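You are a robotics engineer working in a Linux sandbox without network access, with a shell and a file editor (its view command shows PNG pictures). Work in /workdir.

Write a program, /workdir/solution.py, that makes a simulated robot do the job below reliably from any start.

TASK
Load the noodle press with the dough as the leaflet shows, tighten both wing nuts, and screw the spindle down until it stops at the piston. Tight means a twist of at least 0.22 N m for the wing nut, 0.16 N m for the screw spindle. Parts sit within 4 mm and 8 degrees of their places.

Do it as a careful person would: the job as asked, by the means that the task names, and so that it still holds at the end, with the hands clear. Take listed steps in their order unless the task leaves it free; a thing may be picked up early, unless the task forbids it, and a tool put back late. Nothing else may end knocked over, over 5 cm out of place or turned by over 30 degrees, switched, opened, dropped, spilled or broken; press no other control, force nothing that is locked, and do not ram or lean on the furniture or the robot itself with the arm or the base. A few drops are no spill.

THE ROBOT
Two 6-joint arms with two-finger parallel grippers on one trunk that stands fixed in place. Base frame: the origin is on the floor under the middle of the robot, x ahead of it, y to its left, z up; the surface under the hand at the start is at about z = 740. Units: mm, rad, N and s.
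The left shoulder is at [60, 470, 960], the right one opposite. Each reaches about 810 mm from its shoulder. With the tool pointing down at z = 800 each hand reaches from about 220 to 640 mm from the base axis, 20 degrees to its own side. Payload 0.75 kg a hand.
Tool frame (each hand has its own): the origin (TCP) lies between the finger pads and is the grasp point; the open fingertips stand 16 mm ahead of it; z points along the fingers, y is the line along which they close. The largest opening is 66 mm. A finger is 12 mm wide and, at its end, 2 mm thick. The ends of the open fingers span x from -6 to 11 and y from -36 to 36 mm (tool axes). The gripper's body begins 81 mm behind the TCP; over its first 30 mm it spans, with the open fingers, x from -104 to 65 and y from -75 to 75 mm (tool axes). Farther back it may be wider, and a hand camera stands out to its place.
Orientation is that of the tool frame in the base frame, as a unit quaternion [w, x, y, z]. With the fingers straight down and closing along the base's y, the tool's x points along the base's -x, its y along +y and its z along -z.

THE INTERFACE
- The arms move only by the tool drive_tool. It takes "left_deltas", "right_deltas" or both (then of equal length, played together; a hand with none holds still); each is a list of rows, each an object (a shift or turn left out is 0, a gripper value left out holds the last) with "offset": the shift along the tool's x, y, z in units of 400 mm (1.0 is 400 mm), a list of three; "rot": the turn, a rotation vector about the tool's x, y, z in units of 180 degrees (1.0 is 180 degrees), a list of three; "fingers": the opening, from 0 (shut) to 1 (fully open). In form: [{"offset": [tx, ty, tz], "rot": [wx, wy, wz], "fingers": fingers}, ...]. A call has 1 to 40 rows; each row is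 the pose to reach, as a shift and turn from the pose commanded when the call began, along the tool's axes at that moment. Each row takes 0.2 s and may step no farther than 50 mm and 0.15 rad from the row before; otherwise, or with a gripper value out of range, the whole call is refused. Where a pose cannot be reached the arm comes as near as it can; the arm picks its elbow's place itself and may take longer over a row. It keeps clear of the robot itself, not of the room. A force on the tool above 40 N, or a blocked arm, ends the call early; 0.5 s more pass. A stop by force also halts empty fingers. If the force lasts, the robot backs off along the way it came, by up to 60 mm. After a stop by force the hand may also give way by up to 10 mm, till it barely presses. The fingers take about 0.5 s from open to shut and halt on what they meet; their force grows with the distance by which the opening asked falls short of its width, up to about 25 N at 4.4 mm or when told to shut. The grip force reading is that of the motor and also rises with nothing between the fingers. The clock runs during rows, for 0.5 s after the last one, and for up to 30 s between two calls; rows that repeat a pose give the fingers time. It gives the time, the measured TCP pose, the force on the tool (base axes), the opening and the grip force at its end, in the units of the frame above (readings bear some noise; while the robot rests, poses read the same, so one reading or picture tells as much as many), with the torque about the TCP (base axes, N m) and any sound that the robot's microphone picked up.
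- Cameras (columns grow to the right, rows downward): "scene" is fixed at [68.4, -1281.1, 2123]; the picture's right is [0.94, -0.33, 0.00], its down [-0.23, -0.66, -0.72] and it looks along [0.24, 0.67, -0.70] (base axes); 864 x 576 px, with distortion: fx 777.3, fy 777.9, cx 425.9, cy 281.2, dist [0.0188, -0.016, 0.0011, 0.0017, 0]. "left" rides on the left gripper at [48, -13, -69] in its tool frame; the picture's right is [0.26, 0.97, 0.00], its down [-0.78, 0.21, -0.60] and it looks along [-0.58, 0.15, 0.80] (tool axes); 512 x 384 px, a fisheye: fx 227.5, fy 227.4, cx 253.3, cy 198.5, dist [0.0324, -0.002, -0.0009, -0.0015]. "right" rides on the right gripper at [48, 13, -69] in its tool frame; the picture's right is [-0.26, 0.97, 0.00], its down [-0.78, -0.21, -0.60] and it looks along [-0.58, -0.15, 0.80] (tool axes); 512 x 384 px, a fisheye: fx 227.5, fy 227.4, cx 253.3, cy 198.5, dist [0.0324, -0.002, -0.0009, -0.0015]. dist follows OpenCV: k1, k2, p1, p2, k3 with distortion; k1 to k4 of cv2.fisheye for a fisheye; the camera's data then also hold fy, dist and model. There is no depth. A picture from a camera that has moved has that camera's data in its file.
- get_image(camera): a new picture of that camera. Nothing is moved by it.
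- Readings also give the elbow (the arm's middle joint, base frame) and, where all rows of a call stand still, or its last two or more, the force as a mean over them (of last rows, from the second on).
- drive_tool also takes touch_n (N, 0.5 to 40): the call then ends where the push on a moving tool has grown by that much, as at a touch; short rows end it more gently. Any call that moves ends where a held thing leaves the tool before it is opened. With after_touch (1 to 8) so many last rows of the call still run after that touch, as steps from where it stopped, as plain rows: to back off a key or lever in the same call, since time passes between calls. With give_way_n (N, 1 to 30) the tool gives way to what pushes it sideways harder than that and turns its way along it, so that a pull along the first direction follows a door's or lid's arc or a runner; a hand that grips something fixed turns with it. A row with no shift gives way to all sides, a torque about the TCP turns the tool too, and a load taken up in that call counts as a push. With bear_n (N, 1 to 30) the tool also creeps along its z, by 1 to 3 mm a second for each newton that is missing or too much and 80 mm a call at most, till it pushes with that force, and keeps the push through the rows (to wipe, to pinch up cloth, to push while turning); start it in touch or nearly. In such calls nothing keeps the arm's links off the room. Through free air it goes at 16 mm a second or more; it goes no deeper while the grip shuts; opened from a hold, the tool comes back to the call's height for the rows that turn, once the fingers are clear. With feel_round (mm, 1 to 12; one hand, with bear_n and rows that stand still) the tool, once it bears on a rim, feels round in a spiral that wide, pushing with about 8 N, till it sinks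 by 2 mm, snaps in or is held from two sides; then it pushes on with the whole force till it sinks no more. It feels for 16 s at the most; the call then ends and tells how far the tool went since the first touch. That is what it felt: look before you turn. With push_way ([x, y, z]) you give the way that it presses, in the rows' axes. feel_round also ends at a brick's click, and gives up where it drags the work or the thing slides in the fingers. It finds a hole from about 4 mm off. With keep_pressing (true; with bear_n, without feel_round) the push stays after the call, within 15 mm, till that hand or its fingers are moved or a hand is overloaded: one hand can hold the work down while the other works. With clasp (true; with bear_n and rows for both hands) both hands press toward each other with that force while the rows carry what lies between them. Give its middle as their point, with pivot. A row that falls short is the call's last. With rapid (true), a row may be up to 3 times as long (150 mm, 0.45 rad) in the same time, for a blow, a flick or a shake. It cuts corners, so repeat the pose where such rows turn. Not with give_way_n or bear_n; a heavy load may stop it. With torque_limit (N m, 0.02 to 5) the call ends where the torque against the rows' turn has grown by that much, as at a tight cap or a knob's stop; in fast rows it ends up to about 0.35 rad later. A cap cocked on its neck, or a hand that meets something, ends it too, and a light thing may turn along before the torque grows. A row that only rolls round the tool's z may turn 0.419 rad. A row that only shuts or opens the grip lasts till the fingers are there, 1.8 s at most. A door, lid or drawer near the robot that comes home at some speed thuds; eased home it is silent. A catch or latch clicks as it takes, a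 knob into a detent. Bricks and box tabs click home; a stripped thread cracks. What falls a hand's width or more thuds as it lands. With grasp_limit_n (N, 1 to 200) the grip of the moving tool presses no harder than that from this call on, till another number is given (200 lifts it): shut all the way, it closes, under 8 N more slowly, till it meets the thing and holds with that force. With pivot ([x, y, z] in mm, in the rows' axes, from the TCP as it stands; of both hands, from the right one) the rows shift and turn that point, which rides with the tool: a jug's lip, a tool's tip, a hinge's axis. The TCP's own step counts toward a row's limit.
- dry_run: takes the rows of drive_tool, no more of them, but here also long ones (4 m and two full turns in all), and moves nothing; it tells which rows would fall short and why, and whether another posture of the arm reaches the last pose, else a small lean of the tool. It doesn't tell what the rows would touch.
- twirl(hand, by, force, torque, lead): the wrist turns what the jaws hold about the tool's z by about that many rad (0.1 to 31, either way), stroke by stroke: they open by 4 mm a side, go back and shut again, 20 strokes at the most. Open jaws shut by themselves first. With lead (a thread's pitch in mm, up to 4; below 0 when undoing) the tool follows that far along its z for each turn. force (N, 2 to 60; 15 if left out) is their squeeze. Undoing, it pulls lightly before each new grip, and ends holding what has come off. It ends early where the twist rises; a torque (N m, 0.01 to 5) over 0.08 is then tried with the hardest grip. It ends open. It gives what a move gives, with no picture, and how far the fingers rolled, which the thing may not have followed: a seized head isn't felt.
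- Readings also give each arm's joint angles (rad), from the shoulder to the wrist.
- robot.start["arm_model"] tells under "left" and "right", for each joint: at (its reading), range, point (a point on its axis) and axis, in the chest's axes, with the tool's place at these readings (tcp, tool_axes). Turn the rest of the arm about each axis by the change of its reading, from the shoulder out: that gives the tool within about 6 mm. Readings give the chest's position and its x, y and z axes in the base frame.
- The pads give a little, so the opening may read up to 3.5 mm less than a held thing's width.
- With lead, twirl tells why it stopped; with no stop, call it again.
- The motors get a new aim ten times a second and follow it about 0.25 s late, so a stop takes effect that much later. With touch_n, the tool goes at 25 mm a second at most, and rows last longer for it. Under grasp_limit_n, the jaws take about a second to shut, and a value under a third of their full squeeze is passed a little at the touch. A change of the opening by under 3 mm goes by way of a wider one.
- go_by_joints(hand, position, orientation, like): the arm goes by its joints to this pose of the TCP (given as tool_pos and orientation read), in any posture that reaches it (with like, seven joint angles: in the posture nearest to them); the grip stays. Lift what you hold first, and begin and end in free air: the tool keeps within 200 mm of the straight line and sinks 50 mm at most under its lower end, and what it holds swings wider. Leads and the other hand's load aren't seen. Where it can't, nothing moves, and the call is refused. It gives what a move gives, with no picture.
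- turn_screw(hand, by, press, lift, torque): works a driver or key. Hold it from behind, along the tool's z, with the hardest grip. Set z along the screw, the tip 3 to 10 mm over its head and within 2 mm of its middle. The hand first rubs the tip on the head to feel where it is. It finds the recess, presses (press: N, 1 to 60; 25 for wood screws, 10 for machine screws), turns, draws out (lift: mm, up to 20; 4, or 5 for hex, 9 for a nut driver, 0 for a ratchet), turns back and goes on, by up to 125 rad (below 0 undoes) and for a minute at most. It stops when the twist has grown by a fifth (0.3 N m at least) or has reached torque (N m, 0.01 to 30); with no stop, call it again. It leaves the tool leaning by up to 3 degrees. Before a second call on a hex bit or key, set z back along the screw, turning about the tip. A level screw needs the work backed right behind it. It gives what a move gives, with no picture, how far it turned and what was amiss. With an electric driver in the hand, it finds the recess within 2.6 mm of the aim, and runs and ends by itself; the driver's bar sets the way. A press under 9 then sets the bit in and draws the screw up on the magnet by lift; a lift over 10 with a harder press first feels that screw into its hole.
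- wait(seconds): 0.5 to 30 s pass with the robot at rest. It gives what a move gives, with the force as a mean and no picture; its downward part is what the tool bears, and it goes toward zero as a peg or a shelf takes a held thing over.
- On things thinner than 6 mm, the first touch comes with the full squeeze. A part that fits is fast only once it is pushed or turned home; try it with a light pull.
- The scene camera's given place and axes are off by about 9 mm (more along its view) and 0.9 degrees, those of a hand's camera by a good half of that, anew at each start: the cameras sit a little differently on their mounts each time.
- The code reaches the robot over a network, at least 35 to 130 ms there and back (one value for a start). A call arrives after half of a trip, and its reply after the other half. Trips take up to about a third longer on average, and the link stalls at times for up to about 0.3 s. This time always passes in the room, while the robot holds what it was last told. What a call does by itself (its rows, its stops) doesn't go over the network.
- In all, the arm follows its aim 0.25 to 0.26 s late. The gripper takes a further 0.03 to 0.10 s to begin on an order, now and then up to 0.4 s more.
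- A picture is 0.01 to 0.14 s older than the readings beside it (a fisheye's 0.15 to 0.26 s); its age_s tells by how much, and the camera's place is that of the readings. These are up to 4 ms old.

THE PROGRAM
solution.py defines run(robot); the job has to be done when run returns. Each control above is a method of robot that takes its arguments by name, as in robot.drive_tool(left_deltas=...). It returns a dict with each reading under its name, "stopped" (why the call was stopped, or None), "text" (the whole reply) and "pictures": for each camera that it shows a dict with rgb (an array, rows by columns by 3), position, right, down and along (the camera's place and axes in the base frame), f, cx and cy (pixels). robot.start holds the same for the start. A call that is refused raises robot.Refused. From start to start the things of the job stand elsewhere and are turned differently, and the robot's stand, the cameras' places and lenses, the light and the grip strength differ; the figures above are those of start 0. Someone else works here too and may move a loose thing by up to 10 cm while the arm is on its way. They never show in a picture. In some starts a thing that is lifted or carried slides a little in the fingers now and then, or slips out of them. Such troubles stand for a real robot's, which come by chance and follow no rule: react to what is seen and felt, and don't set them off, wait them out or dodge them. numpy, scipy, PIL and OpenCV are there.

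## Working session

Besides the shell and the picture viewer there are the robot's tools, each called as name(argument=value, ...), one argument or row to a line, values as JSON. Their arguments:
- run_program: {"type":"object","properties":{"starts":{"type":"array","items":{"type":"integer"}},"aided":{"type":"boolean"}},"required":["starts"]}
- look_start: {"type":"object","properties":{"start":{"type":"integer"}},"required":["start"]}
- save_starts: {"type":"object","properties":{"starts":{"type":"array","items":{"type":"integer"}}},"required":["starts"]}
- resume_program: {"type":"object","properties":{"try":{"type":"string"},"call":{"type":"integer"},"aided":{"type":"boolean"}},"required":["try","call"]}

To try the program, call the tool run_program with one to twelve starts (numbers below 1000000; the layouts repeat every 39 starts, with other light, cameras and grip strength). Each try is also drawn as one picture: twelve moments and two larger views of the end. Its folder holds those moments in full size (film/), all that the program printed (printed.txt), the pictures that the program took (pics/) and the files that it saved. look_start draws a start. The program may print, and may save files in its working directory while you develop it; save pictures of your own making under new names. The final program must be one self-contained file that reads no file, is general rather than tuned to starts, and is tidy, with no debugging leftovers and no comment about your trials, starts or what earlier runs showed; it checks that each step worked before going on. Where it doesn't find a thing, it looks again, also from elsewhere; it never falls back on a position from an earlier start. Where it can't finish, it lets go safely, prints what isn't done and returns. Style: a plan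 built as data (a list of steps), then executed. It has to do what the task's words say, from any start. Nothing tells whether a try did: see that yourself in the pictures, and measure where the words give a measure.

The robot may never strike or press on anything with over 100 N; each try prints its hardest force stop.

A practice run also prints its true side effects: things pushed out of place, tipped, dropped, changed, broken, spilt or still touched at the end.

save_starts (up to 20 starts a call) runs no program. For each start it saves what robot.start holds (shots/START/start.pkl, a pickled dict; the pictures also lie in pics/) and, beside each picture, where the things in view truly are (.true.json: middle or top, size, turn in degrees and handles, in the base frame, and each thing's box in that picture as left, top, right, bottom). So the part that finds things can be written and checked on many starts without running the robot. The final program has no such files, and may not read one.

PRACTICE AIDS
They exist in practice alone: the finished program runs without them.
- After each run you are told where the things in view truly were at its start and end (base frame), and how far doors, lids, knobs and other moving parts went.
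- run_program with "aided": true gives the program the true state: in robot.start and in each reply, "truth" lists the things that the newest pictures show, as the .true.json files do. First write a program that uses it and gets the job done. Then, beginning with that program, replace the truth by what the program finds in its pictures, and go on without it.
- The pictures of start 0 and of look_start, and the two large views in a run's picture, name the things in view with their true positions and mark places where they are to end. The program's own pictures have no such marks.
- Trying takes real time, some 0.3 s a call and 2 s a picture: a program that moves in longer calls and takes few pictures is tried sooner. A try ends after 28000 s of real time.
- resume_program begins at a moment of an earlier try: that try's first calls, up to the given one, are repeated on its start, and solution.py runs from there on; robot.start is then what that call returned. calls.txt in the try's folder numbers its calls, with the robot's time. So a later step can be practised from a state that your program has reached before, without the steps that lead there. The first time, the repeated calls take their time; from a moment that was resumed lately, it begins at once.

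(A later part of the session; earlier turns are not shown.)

```bash
cd /workdir && cat arm.py find.py world.py
```

```text
from geo import *
from kin import *
from est import *


# ---------------------------------------------------------------- driving the arms

OPEN = 66.0


class Trouble(Exception):
    """A step has gone wrong in a way that another try may mend."""


class Slipped(Trouble):
    pass


def lifted(pose, height):
    return nudge(pose, shift_of(Z * height))


def between(start, end, count):
    step = gap(end, start)
    return [nudge(start, step * (k + 1) / count) for k in range(count)]


def rows_needed(start, end, shift=45.0, spin=0.14):
    step = gap(end, start)
    return math.ceil(max(np.linalg.norm(step[:3]) / shift, np.linalg.norm(step[3:]) / spin, 1e-6))


class Arm:
    """One arm's last order, and how its soft joints sag and stick."""

    def __init__(self, hand, reply):
        self.hand, self.trim = hand, np.zeros(6)
        self.restart(read_pose(reply, hand))

    def restart(self, command):
        self.command, self.aim, self.way = command, joints_for(self.hand, command), np.zeros(6)

    def order(self, joints):
        """The pose to command so that the joints, coming from the last aim, end at these readings."""
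        self.way, self.aim = np.clip(self.way + (joints - self.aim) / 0.003, -1, 1), joints
        sag = np.array([0, 11.4 + 17.8 * joints[1], 12.3, 0, 0, 0])
        friction = np.array([4.3, 9.7 + 8.7 * joints[1], 8.6, 4.5, 2.2, 6.2])
        return chain(self.hand, joints + self.trim + (friction * self.way - sag) / 1000)[0]


class Body:
    """The robot, moved and read in true poses."""

    def __init__(self, robot, estimate):
        self.robot, self.estimate, self.reply = robot, estimate, robot.start
        self.arms = {hand: Arm(hand, robot.start) for hand in SIDE}

    def tool(self, hand):
        return self.estimate.tool(hand, read_joints(self.reply, hand), read_pose(self.reply, hand))

    def aimed(self, hand):
        return chain(hand, self.arms[hand].aim + self.estimate.offsets(hand))[0]

    def width(self, hand):
        return self.reply[hand + '_grip_width']

    def look(self, hand):
        picture = Picture(self.robot.get_image(camera=hand)['pictures'][hand])
        return View(hand, picture, read_joints(self.reply, hand), read_pose(self.reply, hand), self.width(hand))

    def anchor(self, hand):
        """Give the arm an absolute order for where it stands, since rows only ever tell it changes."""
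        arm = self.arms[hand]
        command = arm.order(joints_for(hand, read_pose(self.reply, hand)))
        self.reply = self.robot.go_by_joints(
            hand=hand, position=command[:3, 3].tolist(), like=self.reply[hand + '_joint angles'],
            orientation=np.roll(Rotation.from_matrix(command[:3, :3]).as_quat(), 1).tolist())
        arm.command = command

    def drive(self, commands, opening=None, **options):
        """Send each hand's list of commanded poses as rows; gives whether a limit on the torque ended them."""
        for first in range(0, max(map(len, commands.values())), 40):
            for hand, poses in commands.items():
                steps = [inverse(self.arms[hand].command) @ pose for pose in poses[first:first + 40]]
                options[hand + '_deltas'] = [
                    {'offset': np.round(step[:3, 3] / 400, 9).tolist(), 'rot': np.round(turn_of(step) / math.pi, 9).tolist(),
                     **({} if opening is None else {'fingers': min(opening / OPEN, 1.0)})} for step in steps]
            self.reply = self.robot.drive_tool(**options)
            stopped = self.reply['stopped']
            for hand, poses in commands.items():
                self.arms[hand].command = poses[first:first + 40][-1]
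                if stopped:
                    self.arms[hand].restart(read_pose(self.reply, hand))
            if stopped and 'torque grew' in stopped:
                return True
            if stopped:
                raise (Slipped if 'left the tool' in stopped else Trouble)(stopped)
        return False

    def follow(self, paths, opening=None, **options):
        """Take each hand through its list of true poses, a row for each."""
        commands = {hand: [self.arms[hand].command] for hand in paths}
        for poses in zip(*paths.values()):
            orders = {hand: self.arms[hand].order(joints_for(hand, pose) - self.estimate.offsets(hand))
                      for hand, pose in zip(paths, poses)}
            count = max(rows_needed(commands[hand][-1], order) for hand, order in orders.items())
            for hand, order in orders.items():
                commands[hand] += between(commands[hand][-1], order, count)
        self.drive({hand: poses[1:] for hand, poses in commands.items()}, opening, **options)

    def line(self, hand, end, pace=15.0, opening=None):
        start = self.aimed(hand)
        self.follow({hand: between(start, end, rows_needed(start, end, pace, 0.1)) + [end]}, opening)

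    def grip(self, hands, opening, force=200):
        self.drive({hand: [self.arms[hand].command] * 2 for hand in hands}, opening, grasp_limit_n=force)

    def roll(self, hand, angle, pace=0.4, **options):
        """Turn the last joint alone, clockwise as seen along the fingers."""
        arm, count = self.arms[hand], math.ceil(abs(angle) / pace)
        arm.aim = arm.aim - SIDE[hand] * angle * np.eye(6)[5]
        return self.drive({hand: [arm.command @ upright(0, 0, 0, angle * (k + 1) / count) for k in range(count)]}, **options)
from geo import *
from kin import *
from est import *
from parts import *


# ---------------------------------------------------------------- finding things

CELL, LAYER = 4.0, 10.0
GRID_X, GRID_Y, GRID_Z = np.arange(160, 980, CELL), np.arange(-680, 680, CELL), TABLE + np.arange(5, 100, LAYER)
GRID = np.stack(np.meshgrid(GRID_X, GRID_Y, [0.0], indexing='ij'), axis=-1)[:, :, 0]


def find_mount(picture, told, width):
    """Where a hand's camera truly sits in the tool's frame, from the outline of the open fingers."""
    fingers = fingers_shape(width)
    grid = lattice((shift_of(X), 18, 25), (shift_of(Y), 18, 25), (shift_of(Z), 2.5, 3))
    found = [search(picture, fingers, nudge(told, shift_of(Z * depth)), grid) for depth in np.linspace(-28, 28, 9)]
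    fits = [fit(picture, fingers, pose, np.diag([5, 5, 5, 0.005, 0.005, 0.005]), (), (8, 6, 4, 3, 2, 2), told)
            for pose, _ in sorted(found, key=lambda f: -f[1])[:3]]
    return inverse(max(fits, key=lambda f: f[1])[0])


def unhidden(picture, scene):
    """Which pixels show neither a thing of the scene nor the lens's rim."""
    pixels = np.stack(np.meshgrid(np.arange(1.5, picture.width, 4), np.arange(1.5, picture.height, 4)), axis=-1)
    depth, _ = cast(scene, np.zeros(3), picture.rays(pixels.reshape(-1, 2)))
    clear = np.isinf(depth).reshape(pixels.shape[:2]) & picture.inside(pixels, 0)
    return cv2.resize(cv2.erode(clear.astype(np.uint8), np.ones((3, 3))), (picture.width, picture.height),
                      interpolation=cv2.INTER_NEAREST) > 0


def shown_at(picture, camera, clear, height):
    """The cells of the grid that a picture shows at that height, and the rows and columns of their pixels."""
    cells = np.nonzero(np.linalg.norm(GRID[..., :2] - camera[:2, 3], axis=-1) < 480)
    pixels = picture.pixels(carry(inverse(camera), GRID[cells] + Z * height))
    cols, rows = np.rint(np.clip(pixels, 0, [picture.width - 1, picture.height - 1])).astype(int).T
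    shown = picture.inside(pixels) & clear[rows, cols]
    return (cells[0][shown], cells[1][shown]), (rows[shown], cols[shown])


def likeness(picture, camera, clear):
    """For each stuff, how much each pixel looks like it rather than like the table."""
    cells, pixels = shown_at(picture, camera, clear, TABLE)
    shade = np.log(picture.colour + 8)
    middle = shade[pixels][(np.abs(GRID[cells][:, :2] - [480, 0]) < [170, 480]).all(axis=1)]
    ratio = shade - np.median(middle if len(middle) > 50 else shade[clear], axis=0)
    plain = (clear & (np.abs(ratio @ GREY) < 0.4) & (np.abs(ratio @ YELLOW) < 0.12)).astype(np.float32)
    ratio -= cv2.blur(ratio * plain[..., None], (71, 71)) / (cv2.blur(plain, (71, 71))[..., None] + 0.03)
    speck = np.abs((shade - np.log(cv2.medianBlur(picture.rgb, 25) + 8.0)) @ GREY)
    dark, white, yellow, red, speck = (np.clip(value, 0, 1) for value in (
        ratio @ GREY / -0.45, ratio @ GREY / 0.3, (ratio @ YELLOW - 0.1) / 0.35,
        (ratio[..., 0] - ratio[..., 1] - 0.25) / 0.15, speck / 0.25))
    steel = speck * (1 - yellow)
    return {IRON: dark * (1 - yellow), POST: steel, STEEL: steel, SHINE: np.maximum(steel, white * (1 - yellow)),
            BRASS: np.maximum(yellow * (1 - red), 0.5 * white), DOUGH: white * (1 - yellow), WOOD: red}


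def likely_poses(sights, kind, rest, period, allowed, most):
    """The likeliest poses of a thing that rests so and looks the same when turned by period.

    sights holds (picture, camera, unhidden pixels, likeness); each level slice of the thing is matched
    against what all pictures together show at that height.
    """
    slices = {}
    for solid in SHAPES[kind]:
        points = carry(rest, skin([solid], 3.0))
        for height in GRID_Z:
            cut = points[np.abs(points[:, 2] - height) <= LAYER / 2]
            if len(cut) > 5:
                slices.setdefault((height, solid.stuff), []).append(cut)
    reach = max(np.linalg.norm(cut[:, :2], axis=1).max() for cuts in slices.values() for cut in cuts)
    half, yaws = int(reach / CELL) + 8, np.arange(0, period + 1e-6, min(15 / reach, 0.5))
    scores = np.zeros((len(yaws),) + GRID.shape[:2], np.float32)
    for (height, stuff), cuts in slices.items():
        total, count = np.zeros(GRID.shape[:2], np.float32), np.full(GRID.shape[:2], 0.5, np.float32)
        for picture, camera, clear, like in sights:
            cells, pixels = shown_at(picture, camera, clear, height)
            total[cells] += like[stuff][pixels]
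            count[cells] += 1
        for score, yaw in zip(scores, yaws):
            shape = np.zeros((2 * half + 1, 2 * half + 1), np.float32)
            for cut in cuts:
                corners = np.rint(cut @ about_z(yaw).T / CELL)[:, [1, 0]].astype(np.int32) + half
                cv2.fillConvexPoly(shape, cv2.convexHull(np.ascontiguousarray(corners)), 1)
            margin = cv2.dilate(shape, np.ones((9, 9))) - cv2.dilate(shape, np.ones((3, 3)))
            score += cv2.filter2D(total / count, -1, shape / shape.sum() - margin / margin.sum()) / len(slices)
    best, found = np.where(allowed, scores.max(axis=0), -1), []
    for _ in range(most):
        i, j = np.unravel_index(best.argmax(), best.shape)
        found.append((upright(GRID_X[i], GRID_Y[j], 0, yaws[scores[:, i, j].argmax()]) @ rest, best[i, j]))
        best[max(i - 5, 0):i + 6, max(j - 5, 0):j + 6] = -1
    return found


def table_edge(sights, behind):
    """The x of the table's front edge: the strongest long straight edge that lies before the given x."""
    steps = []
    for picture, camera, clear, _ in sights:
        cells, pixels = shown_at(picture, camera, clear, TABLE)
        laid = np.full(GRID.shape, np.nan)
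        laid[cells] = np.log(picture.colour[pixels] + 8)
        steps.append(np.minimum(np.linalg.norm(laid[2:] - laid[:-2], axis=-1), 0.25)[:, np.abs(GRID_Y) < 450])
    steps = np.hstack(steps)
    profile = np.nansum(steps, axis=1) / (np.isfinite(steps).sum(axis=1) + 20)
    profile = (profile - np.roll(profile, -4))[GRID_X[1:-1] < behind]
    print(np.round(profile*100).astype(int).tolist())
    return GRID_X[1:-1][profile.argmax()]
from geo import *
from kin import *
from est import *
from parts import *
from find import *


# ---------------------------------------------------------------- what is known to be where

SURE = 0.4
AT_REST = np.array([1, 1, 0.3, 0.002, 0.002, 1])


def kind_of(name):
    return name.split()[0]


class World:
    """The things found so far: those that stand somewhere, and the one in a hand."""

    def __init__(self, estimate):
        self.estimate, self.slots, self.edge = estimate, {}, GRID_X[0]
        self.hand = self.held = self.hold = None

    def at(self, name):
        return self.estimate.pose(self.slots[name])

    def expect_at(self, name, pose, shift, spin, doubt=AT_REST):
        """Take a thing to be within about shift and spin of this pose, whatever was seen of it before."""
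        self.slots[name] = self.estimate.add(pose, doubt * [shift, shift, 1, 1, 1, spin])

    def scene(self, view, *skip):
        """The fingers and the known things, in a view's camera frame."""
        back, mount = inverse(self.estimate.camera(view)), inverse(self.estimate.mount(view.hand))
        scene = [(SHAPES[kind_of(name)], back @ self.at(name)) for name in self.slots if name not in skip]
        if self.hand == view.hand and self.held not in skip:
            scene.append((SHAPES[kind_of(self.held)], mount @ self.hold))
        return scene + [(fingers_shape(view.width), mount)]

    def sight(self, view, name, least=SURE):
        """Look for a thing near where it is expected, take in what is seen, and give how well its outline fits."""
        pose, spread = self.estimate.expect(view, self.slots[name])
        seen, share, information = hunt(view.picture, SHAPES[kind_of(name)], pose, spread, self.scene(view, name))
        if share > least:
            self.estimate.note(view, self.slots[name], seen, information)
        return share

    def best_views(self, views, name, pose):
        """The views in the order of how much of a thing's outline they would show at that pose, and how large."""
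        def merit(view):
            seen = inverse(self.estimate.camera(view)) @ pose
            edges = Edges(view.picture, SHAPES[kind_of(name)], seen, self.scene(view, name))
            return len(edges.points) / np.linalg.norm(seen[:3, 3])
        return sorted(views, key=merit, reverse=True)

    def sights(self, views, *skip):
        sights = []
        for view in views:
            camera, clear = self.estimate.camera(view), unhidden(view.picture, self.scene(view, *skip))
            sights.append((view.picture, camera, clear, likeness(view.picture, camera, clear)))
        return sights

    def find(self, name, views, checks=None):
        """Search the table for a thing in some views and prove it in the checks; gives whether it was found."""
        kind, checks, tried = kind_of(name), checks or views, []
        self.slots.pop(name, None)
        sights = self.sights(views, *['block'] * (kind in ('disc', 'spindle')))
        near = np.min([np.linalg.norm(GRID - shoulder(hand) * [1, 1, 0], axis=-1) for hand in SIDE], axis=0)
        allowed = (GRID[..., 0] > self.edge + 8) & (np.abs(GRID[..., 1]) < 620) & ((near < 770) | (kind == 'leaflet'))
        for rest, period in RESTS[kind]:
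            tried += [(score, pose, period) for pose, score in likely_poses(sights, kind, rest, period, allowed, 4)]
        tried.sort(key=lambda entry: -entry[0])
        best = (SURE + 0.15, None, None)
        self.tried = []
        for score, pose, period in tried[:5]:
            if score > 0.7 * tried[0][0]:
                self.expect_at(name, pose, 3, 0.08 if period else 1e-3)
                share = np.mean([self.sight(view, name, 1) for view in self.best_views(checks, name, pose)[:3]])
                best = max(best, (share + 0.5 * score, pose, period), key=lambda entry: entry[0])
                self.tried.append((share + score, share, pose, period))
        _, pose, period = best
        if pose is None:
            del self.slots[name]
            return False
        self.expect_at(name, pose, 3, 0.08 if period else 1e-3)
        for view in self.best_views(checks, name, pose)[:3]:
            self.sight(view, name)
        return True
```

```bash
cd /workdir && cat proto.py debug.py exp.py off.py tmp/a.py; cat dv.py | head -80
```

```text
from geo import *
from kin import *
from est import *
from parts import *
import pickle, os, time
np.set_printoptions(precision=2, suppress=True, linewidth=200)
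DEG=np.array([1,1,1,57.3,57.3,57.3]); R=math.radians
NAMES={'noodle disc':'disc','press barrel':'barrel','rice dough roll':'dough','piston':'piston','bridge bar':'bar','wing nut':'nut','screw spindle':'spindle','parts block':'block','press stand':'stand'}
def true_pose(t):
    c=t['centre']
    if t['name']=='press stand':
        y=math.radians(t['yaw']+90); return upright(c[0]-24*math.cos(y),c[1]-24*math.sin(y),740,y)
    return upright(c[0],c[1],t['foot_top_z'][0],math.radians(t['yaw']))
BAND=np.array([[-4,0,-14,-3,0,-7],[4,22,0,3,6,7]])/1000.
class Pk(pickle.Pickler):
    def persistent_id(s,o): return o.__name__ if isinstance(o,type) and globals().get(o.__name__) is o and o.__module__==Pk.__module__ else None
class Un(pickle.Unpickler):
    def persistent_load(s,n): return globals()[n]
class P:
    def __init__(s,robot):
        s.r=robot; s.last=robot.start; s.log=[('start',{},robot.start)]; s.n=0; s.loud=True
        s.cmd={h:read_pose(s.last,h) for h in SIDE}; s.band={h:BAND.copy() for h in SIDE}; s.slot={}; s.held={}
    def keep(s,name):
        d={k:v for k,v in s.__dict__.items() if k not in('r','log')}; Pk(open(name+'.pkl','wb')).dump(d); print('CHECKPOINT',name,'call',s.n)
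    def save(s): pickle.dump(s.log,open('log.pkl','wb'))
    def call(s,name,**kw):
        r=getattr(s.r,name)(**kw); s.n+=1
        if 'left_tool_pos' in r: s.last=r
        s.log.append((name,kw,dict(r,cmd=dict(s.cmd)))); return r
    def pose(s,h): return s.E.tool(h,read_joints(s.last,h),read_pose(s.last,h))
    def at(s,n): return s.E.pose(s.slot[n])
    def show(s,h,tag=''):
        r=s.last
        if s.loud: print(f"  #{s.n} {tag}{h[0]} t={r['time']} at {s.pose(h)[:3,3] if hasattr(s,'E') else ''} lag {gap(read_pose(r,h),s.cmd[h])*DEG} F {r[h+'_force']} T {r[h+'_wrist_torque']} w {r[h+'_grip_width']} gf {r[h+'_finger_force']} {r['stopped'] or ''} {r.get('sound','')}")
    def extra(s):
        t=[l for l in s.last['text'].split('\n') if not l.startswith(('left_','right_','chest','time','truth','left joints','right joints'))]
        print('   text:',t)
    def rows(s,h,poses,g=None,**kw):
        T0=s.cmd[h]; rows=[]; q0=read_joints(s.last,h)
        for k,T in enumerate(poses):
            D=inverse(T0)@T; row=dict(offset=list(D[:3,3]/400),rot=list(turn_of(D)/math.pi))
            if g is not None: row['fingers']=float(g if np.isscalar(g) else g[k])
            rows.append(row)
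        s.cmd[h]=poses[-1]
        r=s.call('drive_tool',**{h+'_deltas':rows},**kw)
        if 'commanded pose is now the measured one' in (r['stopped'] or ''): s.cmd[h]=read_pose(r,h)
        s.show(h)
        if r['stopped'] or r.get('sound'): s.extra()
        return r
    def tocmd(s,h,T):
        return chain(h,joints_for(h,T)-s.E.offsets(h))[0] if hasattr(s,'E') else T
    def line(s,h,C,g=None,step=30,astep=.12,hold=0,**kw):
        T0=s.cmd[h]; d=gap(C,T0)
        n=int(max(1,math.ceil(np.linalg.norm(d[:3])/step),math.ceil(np.linalg.norm(d[3:])/astep)))
        return s.rows(h,[nudge(T0,d*k/n) for k in list(range(1,n+1))+[n]*hold],g,**kw)
    def by(s,h,v,**kw): return s.line(h,nudge(s.cmd[h],np.r_[v,0,0,0]),**kw)
    def jmove(s,h,T,g=None,hold=1):
        q0=joints_for(h,s.cmd[h]);q1=joints_for(h,s.tocmd(h,T))
        for n in range(1,80):
            Q=[chain(h,q0+(q1-q0)*k/n)[0] for k in range(n+1)]
            G=np.array([gap(a,b) for a,b in zip(Q,Q[1:])])
            if np.linalg.norm(G[:,:3],axis=1).max()<40 and np.linalg.norm(G[:,3:],axis=1).max()<.145: break
        Q=Q[1:]+Q[-1:]*hold
        while Q: s.rows(h,Q[:40],g); Q=Q[40:]
    def aim(s,h,T,point=np.zeros(3),fine=False):
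        """command that should bring the tool to T, allowing for each joint's play"""
        cur=s.pose(h); q=joints_for(h,read_pose(s.last,h)); c=joints_for(h,s.cmd[h])
        if fine:
            _,pts,ax=chain(h,q+s.E.offsets(h)); p=carry(cur,point)
            J=np.hstack([np.cross(ax,p-pts),ax]).T; e=np.r_[carry(T,point)-p,gap(T,cur)[3:]]
            W=np.array([1,1,.35,22,22,30]); D=np.array([110,150,110,25,25,15])
            d=np.linalg.solve((J.T*W**2)@J+np.diag(D**2.),J.T@(W**2*e))
            stay=np.abs(d)<np.array([.003,.003,.003,0,0,0])
            D=np.where(stay,1e5,D); d=np.linalg.solve((J.T*W**2)@J+np.diag(D**2.),J.T@(W**2*e))
        else:
            d=joints_for(h,T)-joints_for(h,cur); stay=np.abs(d)<.002
        b=s.band[h]; new=np.where(stay,c,q+d-np.where(d>0,b[0],b[1]))
        if fine: new[3:]=c[3:]+.85*d[3:]
        return chain(h,new)[0],q,np.where(stay,0,d),new
    def go(s,h,T,point=np.zeros(3),fine=False,**kw):
        C,q,d,c=s.aim(h,T,point,fine); r=s.line(h,C,**kw)
        q1=joints_for(h,read_pose(s.last,h)); b=s.band[h]
        if not r['stopped']:
          for j in range(6):
            if d[j]==0 or (fine and j>2): continue
            k=int(d[j]<0); b[k,j]+=.6*(q1[j]-c[j]-b[k,j])
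        return r
    def settle(s,h,T,point=np.zeros(3),tol=.6,ztol=1.5,n=8):
        loud=s.loud; s.loud=False; hist=[]
        for k in range(n+1):
            cur=s.pose(h); e=carry(T,point)-carry(cur,point); a=np.linalg.norm(gap(T,cur)[3:]); hist.append((round(float(np.hypot(*e[:2])),1),round(float(e[2]),1),round(a*57.3,1)))
            if (np.hypot(*e[:2])<tol and abs(e[2])<ztol and a<.025) or k==n: break
            s.go(h,T,point,fine=np.linalg.norm(e)<4 and a<.025)
        s.loud=loud; print('  settle',' '.join(f'{a}/{b}/{c}' for a,b,c in hist))
    def grip(s,h,w,**kw): return s.rows(h,[s.cmd[h]]*2,w/66,**kw)
    def view(s,h):
        r=s.call('get_image',camera=h); s.truth=r.get('truth')
        return View(h,Picture(r['pictures'][h]),read_joints(s.last,h),read_pose(s.last,h),s.last[h+'_grip_width'])
    def tell(s,*names):
        for t in s.truth or []:
            if NAMES.get(t['name']) in names: print('   TRUE',t['name'],t['centre'],t['yaw'],'tilt',t['tilt'],t['foot_top_z'])
    def others(s,v,name):
        cam=inverse(s.E.camera(v)); o=[(fingers_shape(v.width),inverse(s.E.mount(v.hand)))]
        for n in s.slot:
            if n==name: continue
            if v.hand in s.held and s.held[v.hand][0]==n: o.append((SHAPES[n.rstrip('12')],inverse(s.E.mount(v.hand))@s.held[v.hand][1]))
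            else: o.append((SHAPES[n.rstrip('12')],cam@s.at(n)))
        return o
    def sight(s,v,name,least=.35):
        T,sp=s.E.expect(v,s.slot[name])
        T2,sh,I=hunt(v.picture,SHAPES[name.rstrip('12')],T,sp,s.others(v,name))
        if sh>least: s.E.note(v,s.slot[name],T2,I)
        print('  sight',name,round(sh,2),gap(T2,T)*DEG,'->',s.at(name)[:3,3],round(yaw_of(s.at(name))*57.3,1))
        return inverse(v.picture.told*0+np.eye(4))@s.E.mount(v.hand)@T2
    def loosen(s,name,doubt=(2,2,.2,.002,.002,.02),pose=None):
        s.slot[name]=s.E.add(s.at(name) if pose is None else pose,doubt)
    def inhand(s,v,doubt=(1.5,.7,1.5,.02,.04,.02)):
        name,G=s.held[v.hand]; M=s.E.mount(v.hand); Rm=M[:3,:3].T
        T2,sh,I=hunt(v.picture,SHAPES[name.rstrip('12')],inverse(M)@G,block_diag(Rm,Rm)@np.diag(doubt),s.others(v,name))
        print('  inhand',name,round(sh,2),gap(M@T2,G)*DEG)
        if sh>.3: s.held[v.hand]=(name,M@T2)
    def begin(s,truth,first=None):
        M={}
        for h in SIDE:
            st=first or s.r.start; pic=Picture(st['pictures'][h]); M[h],sh=find_mount(pic,inverse(pic.told)@read_pose(st,h),st[h+'_grip_width']); print(h,'mount',sh,M[h][:3,3])
        for h in SIDE: s.jmove(h,park(h))
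        s.E=Estimate(M)
        for t in truth:
            n=NAMES.get(t['name'])
            if n=='nut': n='nut2' if 'nut1' in s.slot else 'nut1'
            if n: s.slot[n]=s.E.add(true_pose(t),[.6,.6,.3,.001,.001,.01])
        c=s.at('stand')[:3,3]
        for h in SIDE:
            for da,dist,z,lean in ((0,60,1050,.25),(.5,30,1060,.4),(-.5,100,1030,.2)):
                b=bearing(h,c); T=pointing(np.r_[c[:2]-dist*np.array([math.cos(b+da),math.sin(b+da)]),z],b+da*1.5,lean,b)
                while stretch(h,T)>590: T[:2,3]-=10*np.array([math.cos(b),math.sin(b)])
                s.jmove(h,T); s.sight(s.view(h),'stand')
            s.jmove(h,park(h))
        print('offsets',[s.E.offsets(h)*57.3 for h in SIDE])
    def pick(s,h,name,grasp,opening,force=200,up=60):
        """grasp(pose of thing)->tool pose"""
        T=grasp(s.at(name)); s.jmove(h,within_reach(h,lifted(T,130)),opening/66); s.go(h,lifted(T,45),hold=1)
        s.sight(s.view(h),name); T=grasp(s.at(name))
        s.go(h,lifted(T,25)); s.settle(h,lifted(T,20),tol=1.2,ztol=3); s.go(h,lifted(T,4),step=10); s.settle(h,T,tol=1,ztol=1)
        G=inverse(s.pose(h))@s.at(name); s.grip(h,0,grasp_limit_n=force); G[1,3]=0; s.held[h]=(name,G)
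        T=s.pose(h); s.go(h,lifted(T,5)); s.go(h,lifted(T,30),step=10); s.go(h,within_reach(h,lifted(T,30+up)),hold=1); s.inhand(s.view(h)); s.tell(name.rstrip('12'))
        print('  held at',(s.pose(h)@s.held[h][1])[:3,3],turn_of(s.pose(h)@s.held[h][1])*57.3)
    def carry_to(s,h,goal,above=25,high=1060):
        """goal()->pose of the held thing"""
        T=goal()@inverse(s.held[h][1]); cur=s.pose(h)
        s.jmove(h,within_reach(h,lifted(cur,max(0,T[2,3]+above+20-cur[2,3])))); s.jmove(h,within_reach(h,lifted(T,above+20))); s.go(h,within_reach(h,lifted(T,above),597),hold=1)
    def line_up(s,h,goal,above,ref='stand'):
        v=s.view(h); s.inhand(v,(.7,.4,.7,.01,.02,.01)); s.sight(v,ref)
        G=s.held[h][1]; T=lifted(goal()@inverse(G),above); s.go(h,lifted(T,3)); s.settle(h,T,G[:3,3]); return T
def lifted(T,z): return nudge(T,np.r_[0,0,z,0,0,0])
def park(h): return pointing((330,SIDE[h]*400,1020),0)
def tip_at(place,yaw,lean,toward,ahead=8):
    """tool pose with the pad's point (4,0,ahead) over the place and the lowest tip corner at its height"""
    T=pointing((0,0,0),yaw,lean,toward); p=T[:3,:3]@[4,0,ahead]
    low=min((T[:3,:3]@[x,0,15.3])[2] for x in (-1,9)); T[:3,3]=np.array(place)-[p[0],p[1],low]; return T
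def resume(robot,path):
    d=P(robot); d.__dict__.update(Un(open('/workdir/runs/'+path+'.pkl','rb')).load()); return d
def obstacles(d,*skip): return np.vstack([carry(d.at(n),SKINS[n.rstrip('12')]) for n in d.slot if n not in skip])
def okay(h,T,far=597):
    q=joints_for(h,T); return q is not None and stretch(h,T)<far and abs(q[5])<2.9 and q[4]>.25 and q[4]<2.1 and abs(q[3])<2.9
def room(h,w,T,pts,ups=(0,15,35,60)):
    H=hand_shape(h,w); return min(clearance(H,lifted(T,z),pts) for z in ups)
def best_spin(d,h,w,G,base,skip,spins=range(-180,180,5),up=50):
    pts=obstacles(d,*skip); out=[]
    for a in spins:
        T=base@upright(0,0,0,R(a))@inverse(G)
        if okay(h,T) and okay(h,lifted(T,up),603): out.append((round(room(h,w,T,pts),1),a,round(stretch(h,T))))
    out.sort(reverse=True); print('  spins',np.array(out[:3]).tolist()); return R(out[0][1])
def best_grasp(d,h,name,height,ahead,w_open,w_free,goal,yaws=None,spins=range(-180,180,10),need=4,up=50):
    O=d.at(name); p1=obstacles(d,name); 
    for lean in range(0,70,5):
        res=[]
        for flip in (0,180):
            picks=[]
            for a in (yaws if yaws is not None else range(-180,180,10)):
                a=R(a)+yaw_of(O); T=tip_at(O[:3,3]+Z*height,a+R(flip),R(lean),a,ahead)
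                if okay(h,T) and okay(h,lifted(T,110),603): picks.append((min(room(h,w_open,T,p1),12)-stretch(h,T)/500+1,a,T))
            if not picks: continue
            c,a,T=max(picks,key=lambda p:p[0]); G=inverse(T)@O; places=[]
            for b in spins:
                U=goal@upright(0,0,0,R(b))@inverse(G)
                if okay(h,U) and okay(h,lifted(U,up),603): places.append((room(h,w_free,U,p1),b))
            if places: res.append((min(c,max(places)[0]),a,flip,max(places)[1]))
        if res and max(res)[0]>need:
            c,a,flip,b=max(res); print('  grasp',name,'lean',lean,'flip',flip,'head',round(a*57.3),'spin',b,'room',round(c,1))
            return (lambda O:tip_at(O[:3,3]+Z*height,a+R(flip),R(lean),a,ahead)),R(b)
def peck(d,h,goal,depth=5,tries=10,sink=2.5,look=True,ref='stand'):
    bias=np.zeros(6); bias[2]=0
    def hop(z,off=np.zeros(2),up=True):
        G=d.held[h][1]; O=nudge(goal(),np.r_[off,z,0,0,0]); C=d.tocmd(h,nudge(O,bias)@inverse(G)); top=max(z+8,6)-z
        d.rows(h,[lifted(C,top*k) for k in ((1,1) if up else ())+(.75,.5,.25,0)]); e=gap(d.pose(h)@G,O); return e
    loud=d.loud; d.loud=False
    e=hop(14); bias-=e
    for k in range(3):
        e=hop(5); bias-=e*(1 if k==0 else .6); print('   rehearse',e*DEG)
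        if look and k<2: v=d.view(h); d.inhand(v,(.5,.3,.5,.007,.015,.007)); d.sight(v,ref)
    offs=[(0,0),(0,0)]+[(1.2*math.cos(a),1.2*math.sin(a)) for a in np.arange(6)*R(60)]+[(2.4*math.cos(a),2.4*math.sin(a)) for a in np.arange(12)*R(30)]
    for k in range(tries):
        e=hop(-depth,np.array(offs[k]),up=k>0); print('   peck',np.round(offs[k],1),e*DEG,'z',round(e[2]-depth,1),d.last[h+'_force'])
        if e[2]-depth<-sink: d.loud=loud; return True
        bias[:2]-=.4*e[:2]
    d.loud=loud
def rows2(s,paths,g=None,**kw):
    arg={}
    for h,poses in paths.items():
        T0=s.cmd[h]; rows=[]
        for T in poses:
            D=inverse(T0)@T; row=dict(offset=list(D[:3,3]/400),rot=list(turn_of(D)/math.pi))
            if g is not None: row['fingers']=float(g)
            rows.append(row)
        s.cmd[h]=poses[-1]; arg[h+'_deltas']=rows
    r=s.call('drive_tool',**arg,**kw)
    for h in paths:
        if 'commanded pose is now the measured one' in (r['stopped'] or ''): s.cmd[h]=read_pose(r,h)
        s.show(h)
def by2(s,v,n,hold=1): rows2(s,{h:[nudge(s.cmd[h],np.r_[v,0,0,0]*min(k,n)/n) for k in range(1,n+1+hold)] for h in SIDE})
def back(T,d): return T@frame((0,0,-d))
def find_mount(picture, told, width):
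    fingers, found = fingers_shape(width), []
    grid = lattice((shift_of(X), 18, 25), (shift_of(Y), 18, 25), (shift_of(Z), 2.5, 3))
    for depth in np.linspace(-28, 28, 9):
        found.append(search(picture, fingers, nudge(told, shift_of(Z * depth)), grid))
    found.sort(key=lambda f: -f[1])
    fits = [fit(picture, fingers, pose, np.diag([5, 5, 5, .005, .005, .005]), anchor=told, reaches=(8, 6, 4, 3, 2, 2)) for pose, _ in found[:3]]
    pose, share, _ = max(fits, key=lambda f: f[1])
    return inverse(pose), share


# ---------------------------------------------------------------- practice only
import pickle, time, os
np.set_printoptions(precision=2, suppress=True, linewidth=220)
DEG=np.array([1,1,1,57.3,57.3,57.3]); R=math.radians
class Spy:
    def __init__(s,robot): s.r=robot; s.start=robot.start; s.Refused=robot.Refused; s.log=[('start',{},robot.start)]; s.n=0; s.truth=robot.start.get('truth')
    def __getattr__(s,name):
        def call(**kw):
            r=getattr(s.r,name)(**kw); s.n+=1; s.log.append((name,kw,r))
            if name=='get_image': s.truth=r.get('truth')
            return r
        return call
    def save(s): pickle.dump(s.log,open('log.pkl','wb'))
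SURVEY=[(430,170,1045,-10,.2),(330,330,1050,0,0),(540,330,1045,0,.25),(340,120,1050,-15,0)]
def jmove(b,h,T):
    q0=joints_for(h,b.aimed(h)); q1=joints_for(h,T); n=rows_needed(b.aimed(h),T,30,.1)+2
    b.follow({h:[chain(h,q0+(q1-q0)*(1-math.cos(math.pi*k/n))/2)[0] for k in range(1,n+1)]+[T]})
def okay(h,T,far=597):
    q=joints_for(h,T); return stretch(h,T)<far and abs(q[5])<2.9 and q[4]>.25 and q[4]<2.1 and abs(q[3])<2.9
def run(robot):
    spy=Spy(robot); b=Body(spy,Estimate({h:np.eye(4) for h in SIDE}))
    for h in SIDE: b.anchor(h); jmove(b,h,pointing((330,SIDE[h]*380,1050),0))
    if abs(robot.start['left_tool_pos'][0]*10)%3>=1:
      for h in SIDE:
        s=SIDE[h]
        for x,y,z,yaw,lean in SURVEY+[(430,90,1050,-85,.1),(470,130,1045,60,.2)]:
            T=pointing((x,s*y,z),R(yaw)*s,lean,bearing(h,(x,s*y))); jmove(b,h,T); b.look(h)
        jmove(b,h,pointing((330,s*380,1050),0))
      return spy.save()
    h='left'; rng=np.random.default_rng(1); arm=b.arms[h]
    for k in range(18):
        if k%3==0:
          while 1:
            c=rng.uniform(-.3,0); r=rng.uniform(430,680); lean=rng.choice([0,0,.3,.7,.9]); flip=rng.choice([0,1]); a=c+rng.uniform(-.6,.6)
            T=pointing((60+r*math.cos(c),470+r*math.sin(c),rng.uniform(900,960)),a+flip*math.pi,lean,a)
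            if okay(h,T) and okay(h,lifted(T,50),600): break
        arm.trim*=0; jmove(b,h,nudge(T,np.r_[-20,20,50,0,0,0])); b.line(h,lifted(T,20)); out=[]
        rad=np.array([math.cos(c),math.sin(c),0])
        for i in range(6):
            hop=np.r_[0,0,10,(.03*rad+.02*Z)*(k%3>0)]
            b.follow({h:[nudge(T,hop*f) for f in (1,1,.7,.4,.15,0,0)]}); e=gap(b.tool(h),T); out.append(f'{np.hypot(*e[:2]):.1f}/{e[2]:.1f}/{np.linalg.norm(e[3:])*57.3:.1f}')
            d=arm.aim-joints_for(h,read_pose(b.reply,h))
            if k%3==2 and i>0:
                _,pts,ax=chain(h,arm.aim); J=np.hstack([np.cross(ax,T[:3,3]-pts),ax]).T; W=np.array([1,1,.5,25,25,25]); D=np.array([100,100,100,20,20,10.])
                d=-np.linalg.solve(J.T*W**2@J+np.diag(D**2),J.T@(W**2*e))
            arm.trim+=d*(1 if i==0 else .7)
        b.follow({h:[lifted(T,-z) for z in (3,6,9,9)]}); e=gap(b.tool(h),lifted(T,-9))
        print('ABC'[k%3],' '.join(out),'then',e[:3])
"""offline helpers on logs"""
import pickle,time,os,sys
from dv import *
from est import *
from parts import *
from proto import find_mount, NAMES, true_pose, DEG
def views_of(run):
    L=pickle.load(open(f'/workdir/runs/{run}/log.pkl','rb')); out=[]; last=None
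    for n,kw,r in L:
        if 'left_tool_pos' in r: last=r
        if n=='get_image' and kw['camera'] in SIDE:
            h=kw['camera']; v=View(h,Picture(r['pictures'][h]),read_joints(last,h),read_pose(last,h),last[h+'_grip_width']); v.truth=r.get('truth'); v.time=last['time']; out.append(v)
    return L[0][2],out
def mounts_of(run,st):
    f=f'/workdir/tmp/mount_{run}.pkl'
    if not os.path.exists(f):
        M={}
        for h in SIDE:
            pic=Picture(st['pictures'][h]); M[h],sh=find_mount(pic,inverse(pic.told)@read_pose(st,h),st[h+'_grip_width'])
        pickle.dump(M,open(f,'wb'))
    return pickle.load(open(f,'rb'))
def truths(run):
    T={}
    for t in truth(int(run.split('start')[1])):
        n=NAMES.get(t['name'],t['name'].split()[-1])
        if n=='nut': n='nut2' if 'nut1' in T else 'nut1'
        T[n]=true_pose(t)
    return T
def calibrated(run):
    st,V=views_of(run); E=Estimate(mounts_of(run,st)); s=E.add(truths(run)['stand'],[.6,.6,.3,.001,.001,.01])
    for rep in range(2):
      for v in sorted(V,key=lambda v:np.linalg.norm(v.picture.pixels(carry(E.expect(v,s)[0],[[0,0,90]]))-[256,150])):
        if getattr(v,'done',0): continue
        T,sp=E.expect(v,s); T2,sh,I=hunt(v.picture,SHAPES['stand'],T,sp,[(fingers_shape(v.width),inverse(E.mount(v.hand)))])
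        if sh>.45: E.note(v,s,T2,I); v.done=1
    return E,V
import sys; sys.path.insert(0,'/workdir')
from off import *
from world import *
for run in sys.argv[1:]:
    st,V=views_of(run); TR=truths(run); W=World(Estimate(mounts_of(run,st))); t0=time.time()
    first=[V[4]] if run[:3]=='030' else [V[4],V[1],V[0]]
    for v in first:
        if W.find('stand',[v],V): break
    else: print(run,'NO STAND',[(round(a,2),round(b,2)) for a,b,_,_ in W.tried]); continue
    TRIED=W.tried; sh=[W.sight(v,'stand') for v in W.best_views(V,'stand',W.at('stand'))[:8]]
    W.edge=table_edge(W.sights(V,'stand'),W.at('stand')[0,3]-70)
    print('  ',[(round(a-b,2),round(b,2)) for a,b,_,_ in TRIED]); print(run,'t',round(time.time()-t0,1),'stand',gap(W.at('stand'),TR['stand'])*DEG,np.array(sh),'edge',W.edge-TR['stand'][0,3])
    for n in ('leaflet','barrel','dough','disc','spindle','block','bar','piston','saucer','nut 1','nut 2'):
        t=time.time(); ok=W.find(n,V); o=''
        for m,s,T,per in sorted(W.tried,key=lambda e:-e[0]):
            if ok and not o: T=W.at(n)
            k=min(TR,key=lambda q:np.linalg.norm(TR[q][:2,3]-T[:2,3])-30*(q[:3]==n[:3])); d=np.linalg.norm(TR[k][:2,3]-T[:2,3])
            o+=f' | {m-s:.2f}+{s:.2f} '+(f'{k} {d:.0f}'+(f' y{wrap(yaw_of(T)-yaw_of(TR[k])-(k=="leaflet")*math.pi/2,math.pi)*57.3:.0f}' if per and n[:3]==k[:3] else '') if d<40 else f'({T[0,3]:.0f},{T[1,3]:.0f})')
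        print(f'  {n:8s}{time.time()-t:.1f}',int(ok),o)
import json,pickle
from PIL import Image
from geo import *
np.set_printoptions(precision=2, suppress=True, linewidth=200)
def load(path):
    s=json.load(open(path[:-4]+'.json')); s['rgb']=np.array(Image.open(path).convert('RGB')); return Picture(s)
def draw(pic,items,sc=3,crop=None,gamma=0.75):
    im=(255*(pic.rgb/255.)**gamma).astype(np.uint8)
    if crop is None: crop=(0,0,pic.width,pic.height)
    l,t,r,b=[int(v) for v in crop]; l=max(l,0);t=max(t,0)
    im=cv2.resize(im[t:b,l:r],None,fx=sc,fy=sc,interpolation=cv2.INTER_CUBIC).copy()
    for px,col in items:
        for u,v in px:
            cv2.circle(im,(int(((u-l+.5)*sc-.5)*16),int(((v-t+.5)*sc-.5)*16)),20,col,-1,cv2.LINE_AA,4)
    return im
def sheet(ims,cols,path='/workdir/tmp/m.png'):
    h=max(i.shape[0] for i in ims);w=max(i.shape[1] for i in ims)
    W=np.zeros((h*((len(ims)+cols-1)//cols),w*cols,3),np.uint8)
    for k,i in enumerate(ims): W[(k//cols)*h:(k//cols)*h+i.shape[0],(k%cols)*w:(k%cols)*w+i.shape[1]]=i
    Image.fromarray(W).save(path)
def truth(s):
    th={}
    for c in ['scene','left','right']:
        for x in json.load(open(f'/workdir/shots/{s%39}/pics/000_{c}.true.json'))['things']: th[(x['name'],tuple(x['centre']))]=x
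    return list(th.values())
from kin import *
exec(open('/workdir/dev.py').read())
def shots(run):
    """(hand, Picture, last readings, truth things) for each picture of a dev log"""
    out=[]; last=None
    for n,kw,r in pickle.load(open(f'/workdir/runs/{run}/log.pkl','rb')):
        if 'left_tool_pos' in r: last=r
        if n=='get_image': out.append((kw['camera'],Picture(r['pictures'][kw['camera']]),last,r.get('truth')))
    return out
def bundle(p,free,obs,groups,reaches,verbose=True,psd=5.0):
    """obs: (picture, group key, build(p)->solids, others(pose)->scene). groups: key->[anchor, spread, state]"""
    p=dict(p); p0=dict(p); keys=list(groups); off={}; n=len(free)
    for k in keys: off[k]=n; n+=groups[k][1].shape[1]
    for reach in reaches:
        rows=[]; cache={}
        for pic,k,build,others in obs:
            a,sp,st=groups[k]; T=nudge(a,sp@st)
            if build not in cache: cache[build]=[build(p)]+[build({**p,f:p[f]+.02}) for f in free]
            B=cache[build]
            e=Edges(pic,B[0],T,others(T) if others else ())
            if len(e.points)<8: continue
            sh,sure=match(pic,e,reach); eye=inverse(T)[:3,3]
            J=np.array([np.sum((pic.pixels(carry(T,outline_of(b,eye)[0][e.index]))-e.pixels)*e.normals,1)/.02 for b in B[1:]]).T.reshape(len(sh),len(free))
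            rows.append((np.r_[np.arange(len(free)),off[k]+np.arange(len(st))].astype(int),np.hstack([J,slopes(pic,e,T)@sp]),sh,sure))
        x=np.zeros(n); cur=np.r_[[(p[f]-p0[f])/psd**2 for f in free],np.concatenate([groups[k][2] for k in keys])]
        for wd in (reach,reach/2,max(reach/3,.6)):
            H=np.diag(np.r_[[1/psd**2]*len(free),np.ones(n-len(free))]); b=-cur.copy()
            for i,J,sh,sure in rows:
                w=sure/(1+((sh-J@x[i])/wd)**2)**2
                H[np.ix_(i,i)]+=J.T*w@J; b[i]+=J.T*w@sh
            x=np.linalg.solve(H,b)
        for j,f in enumerate(free): p[f]+=x[j]
        for k in keys: groups[k][2]=groups[k][2]+x[off[k]:off[k]+len(groups[k][2])]
        res=np.concatenate([sh-J@x[i] for i,J,sh,s in rows]); su=np.concatenate([r[3] for r in rows])
    if verbose:
        sd=np.sqrt(np.diag(np.linalg.inv(H)))
        print('share',np.mean(su*(abs(res)<1)).round(3),'med',np.median(abs(res)).round(3)); print('dict('+', '.join(f'{f}={p[f]:.2f}' for f in p)+')'); print({f:round(float(s),2) for f,s in zip(free,sd) if s>.3})
    return p
```

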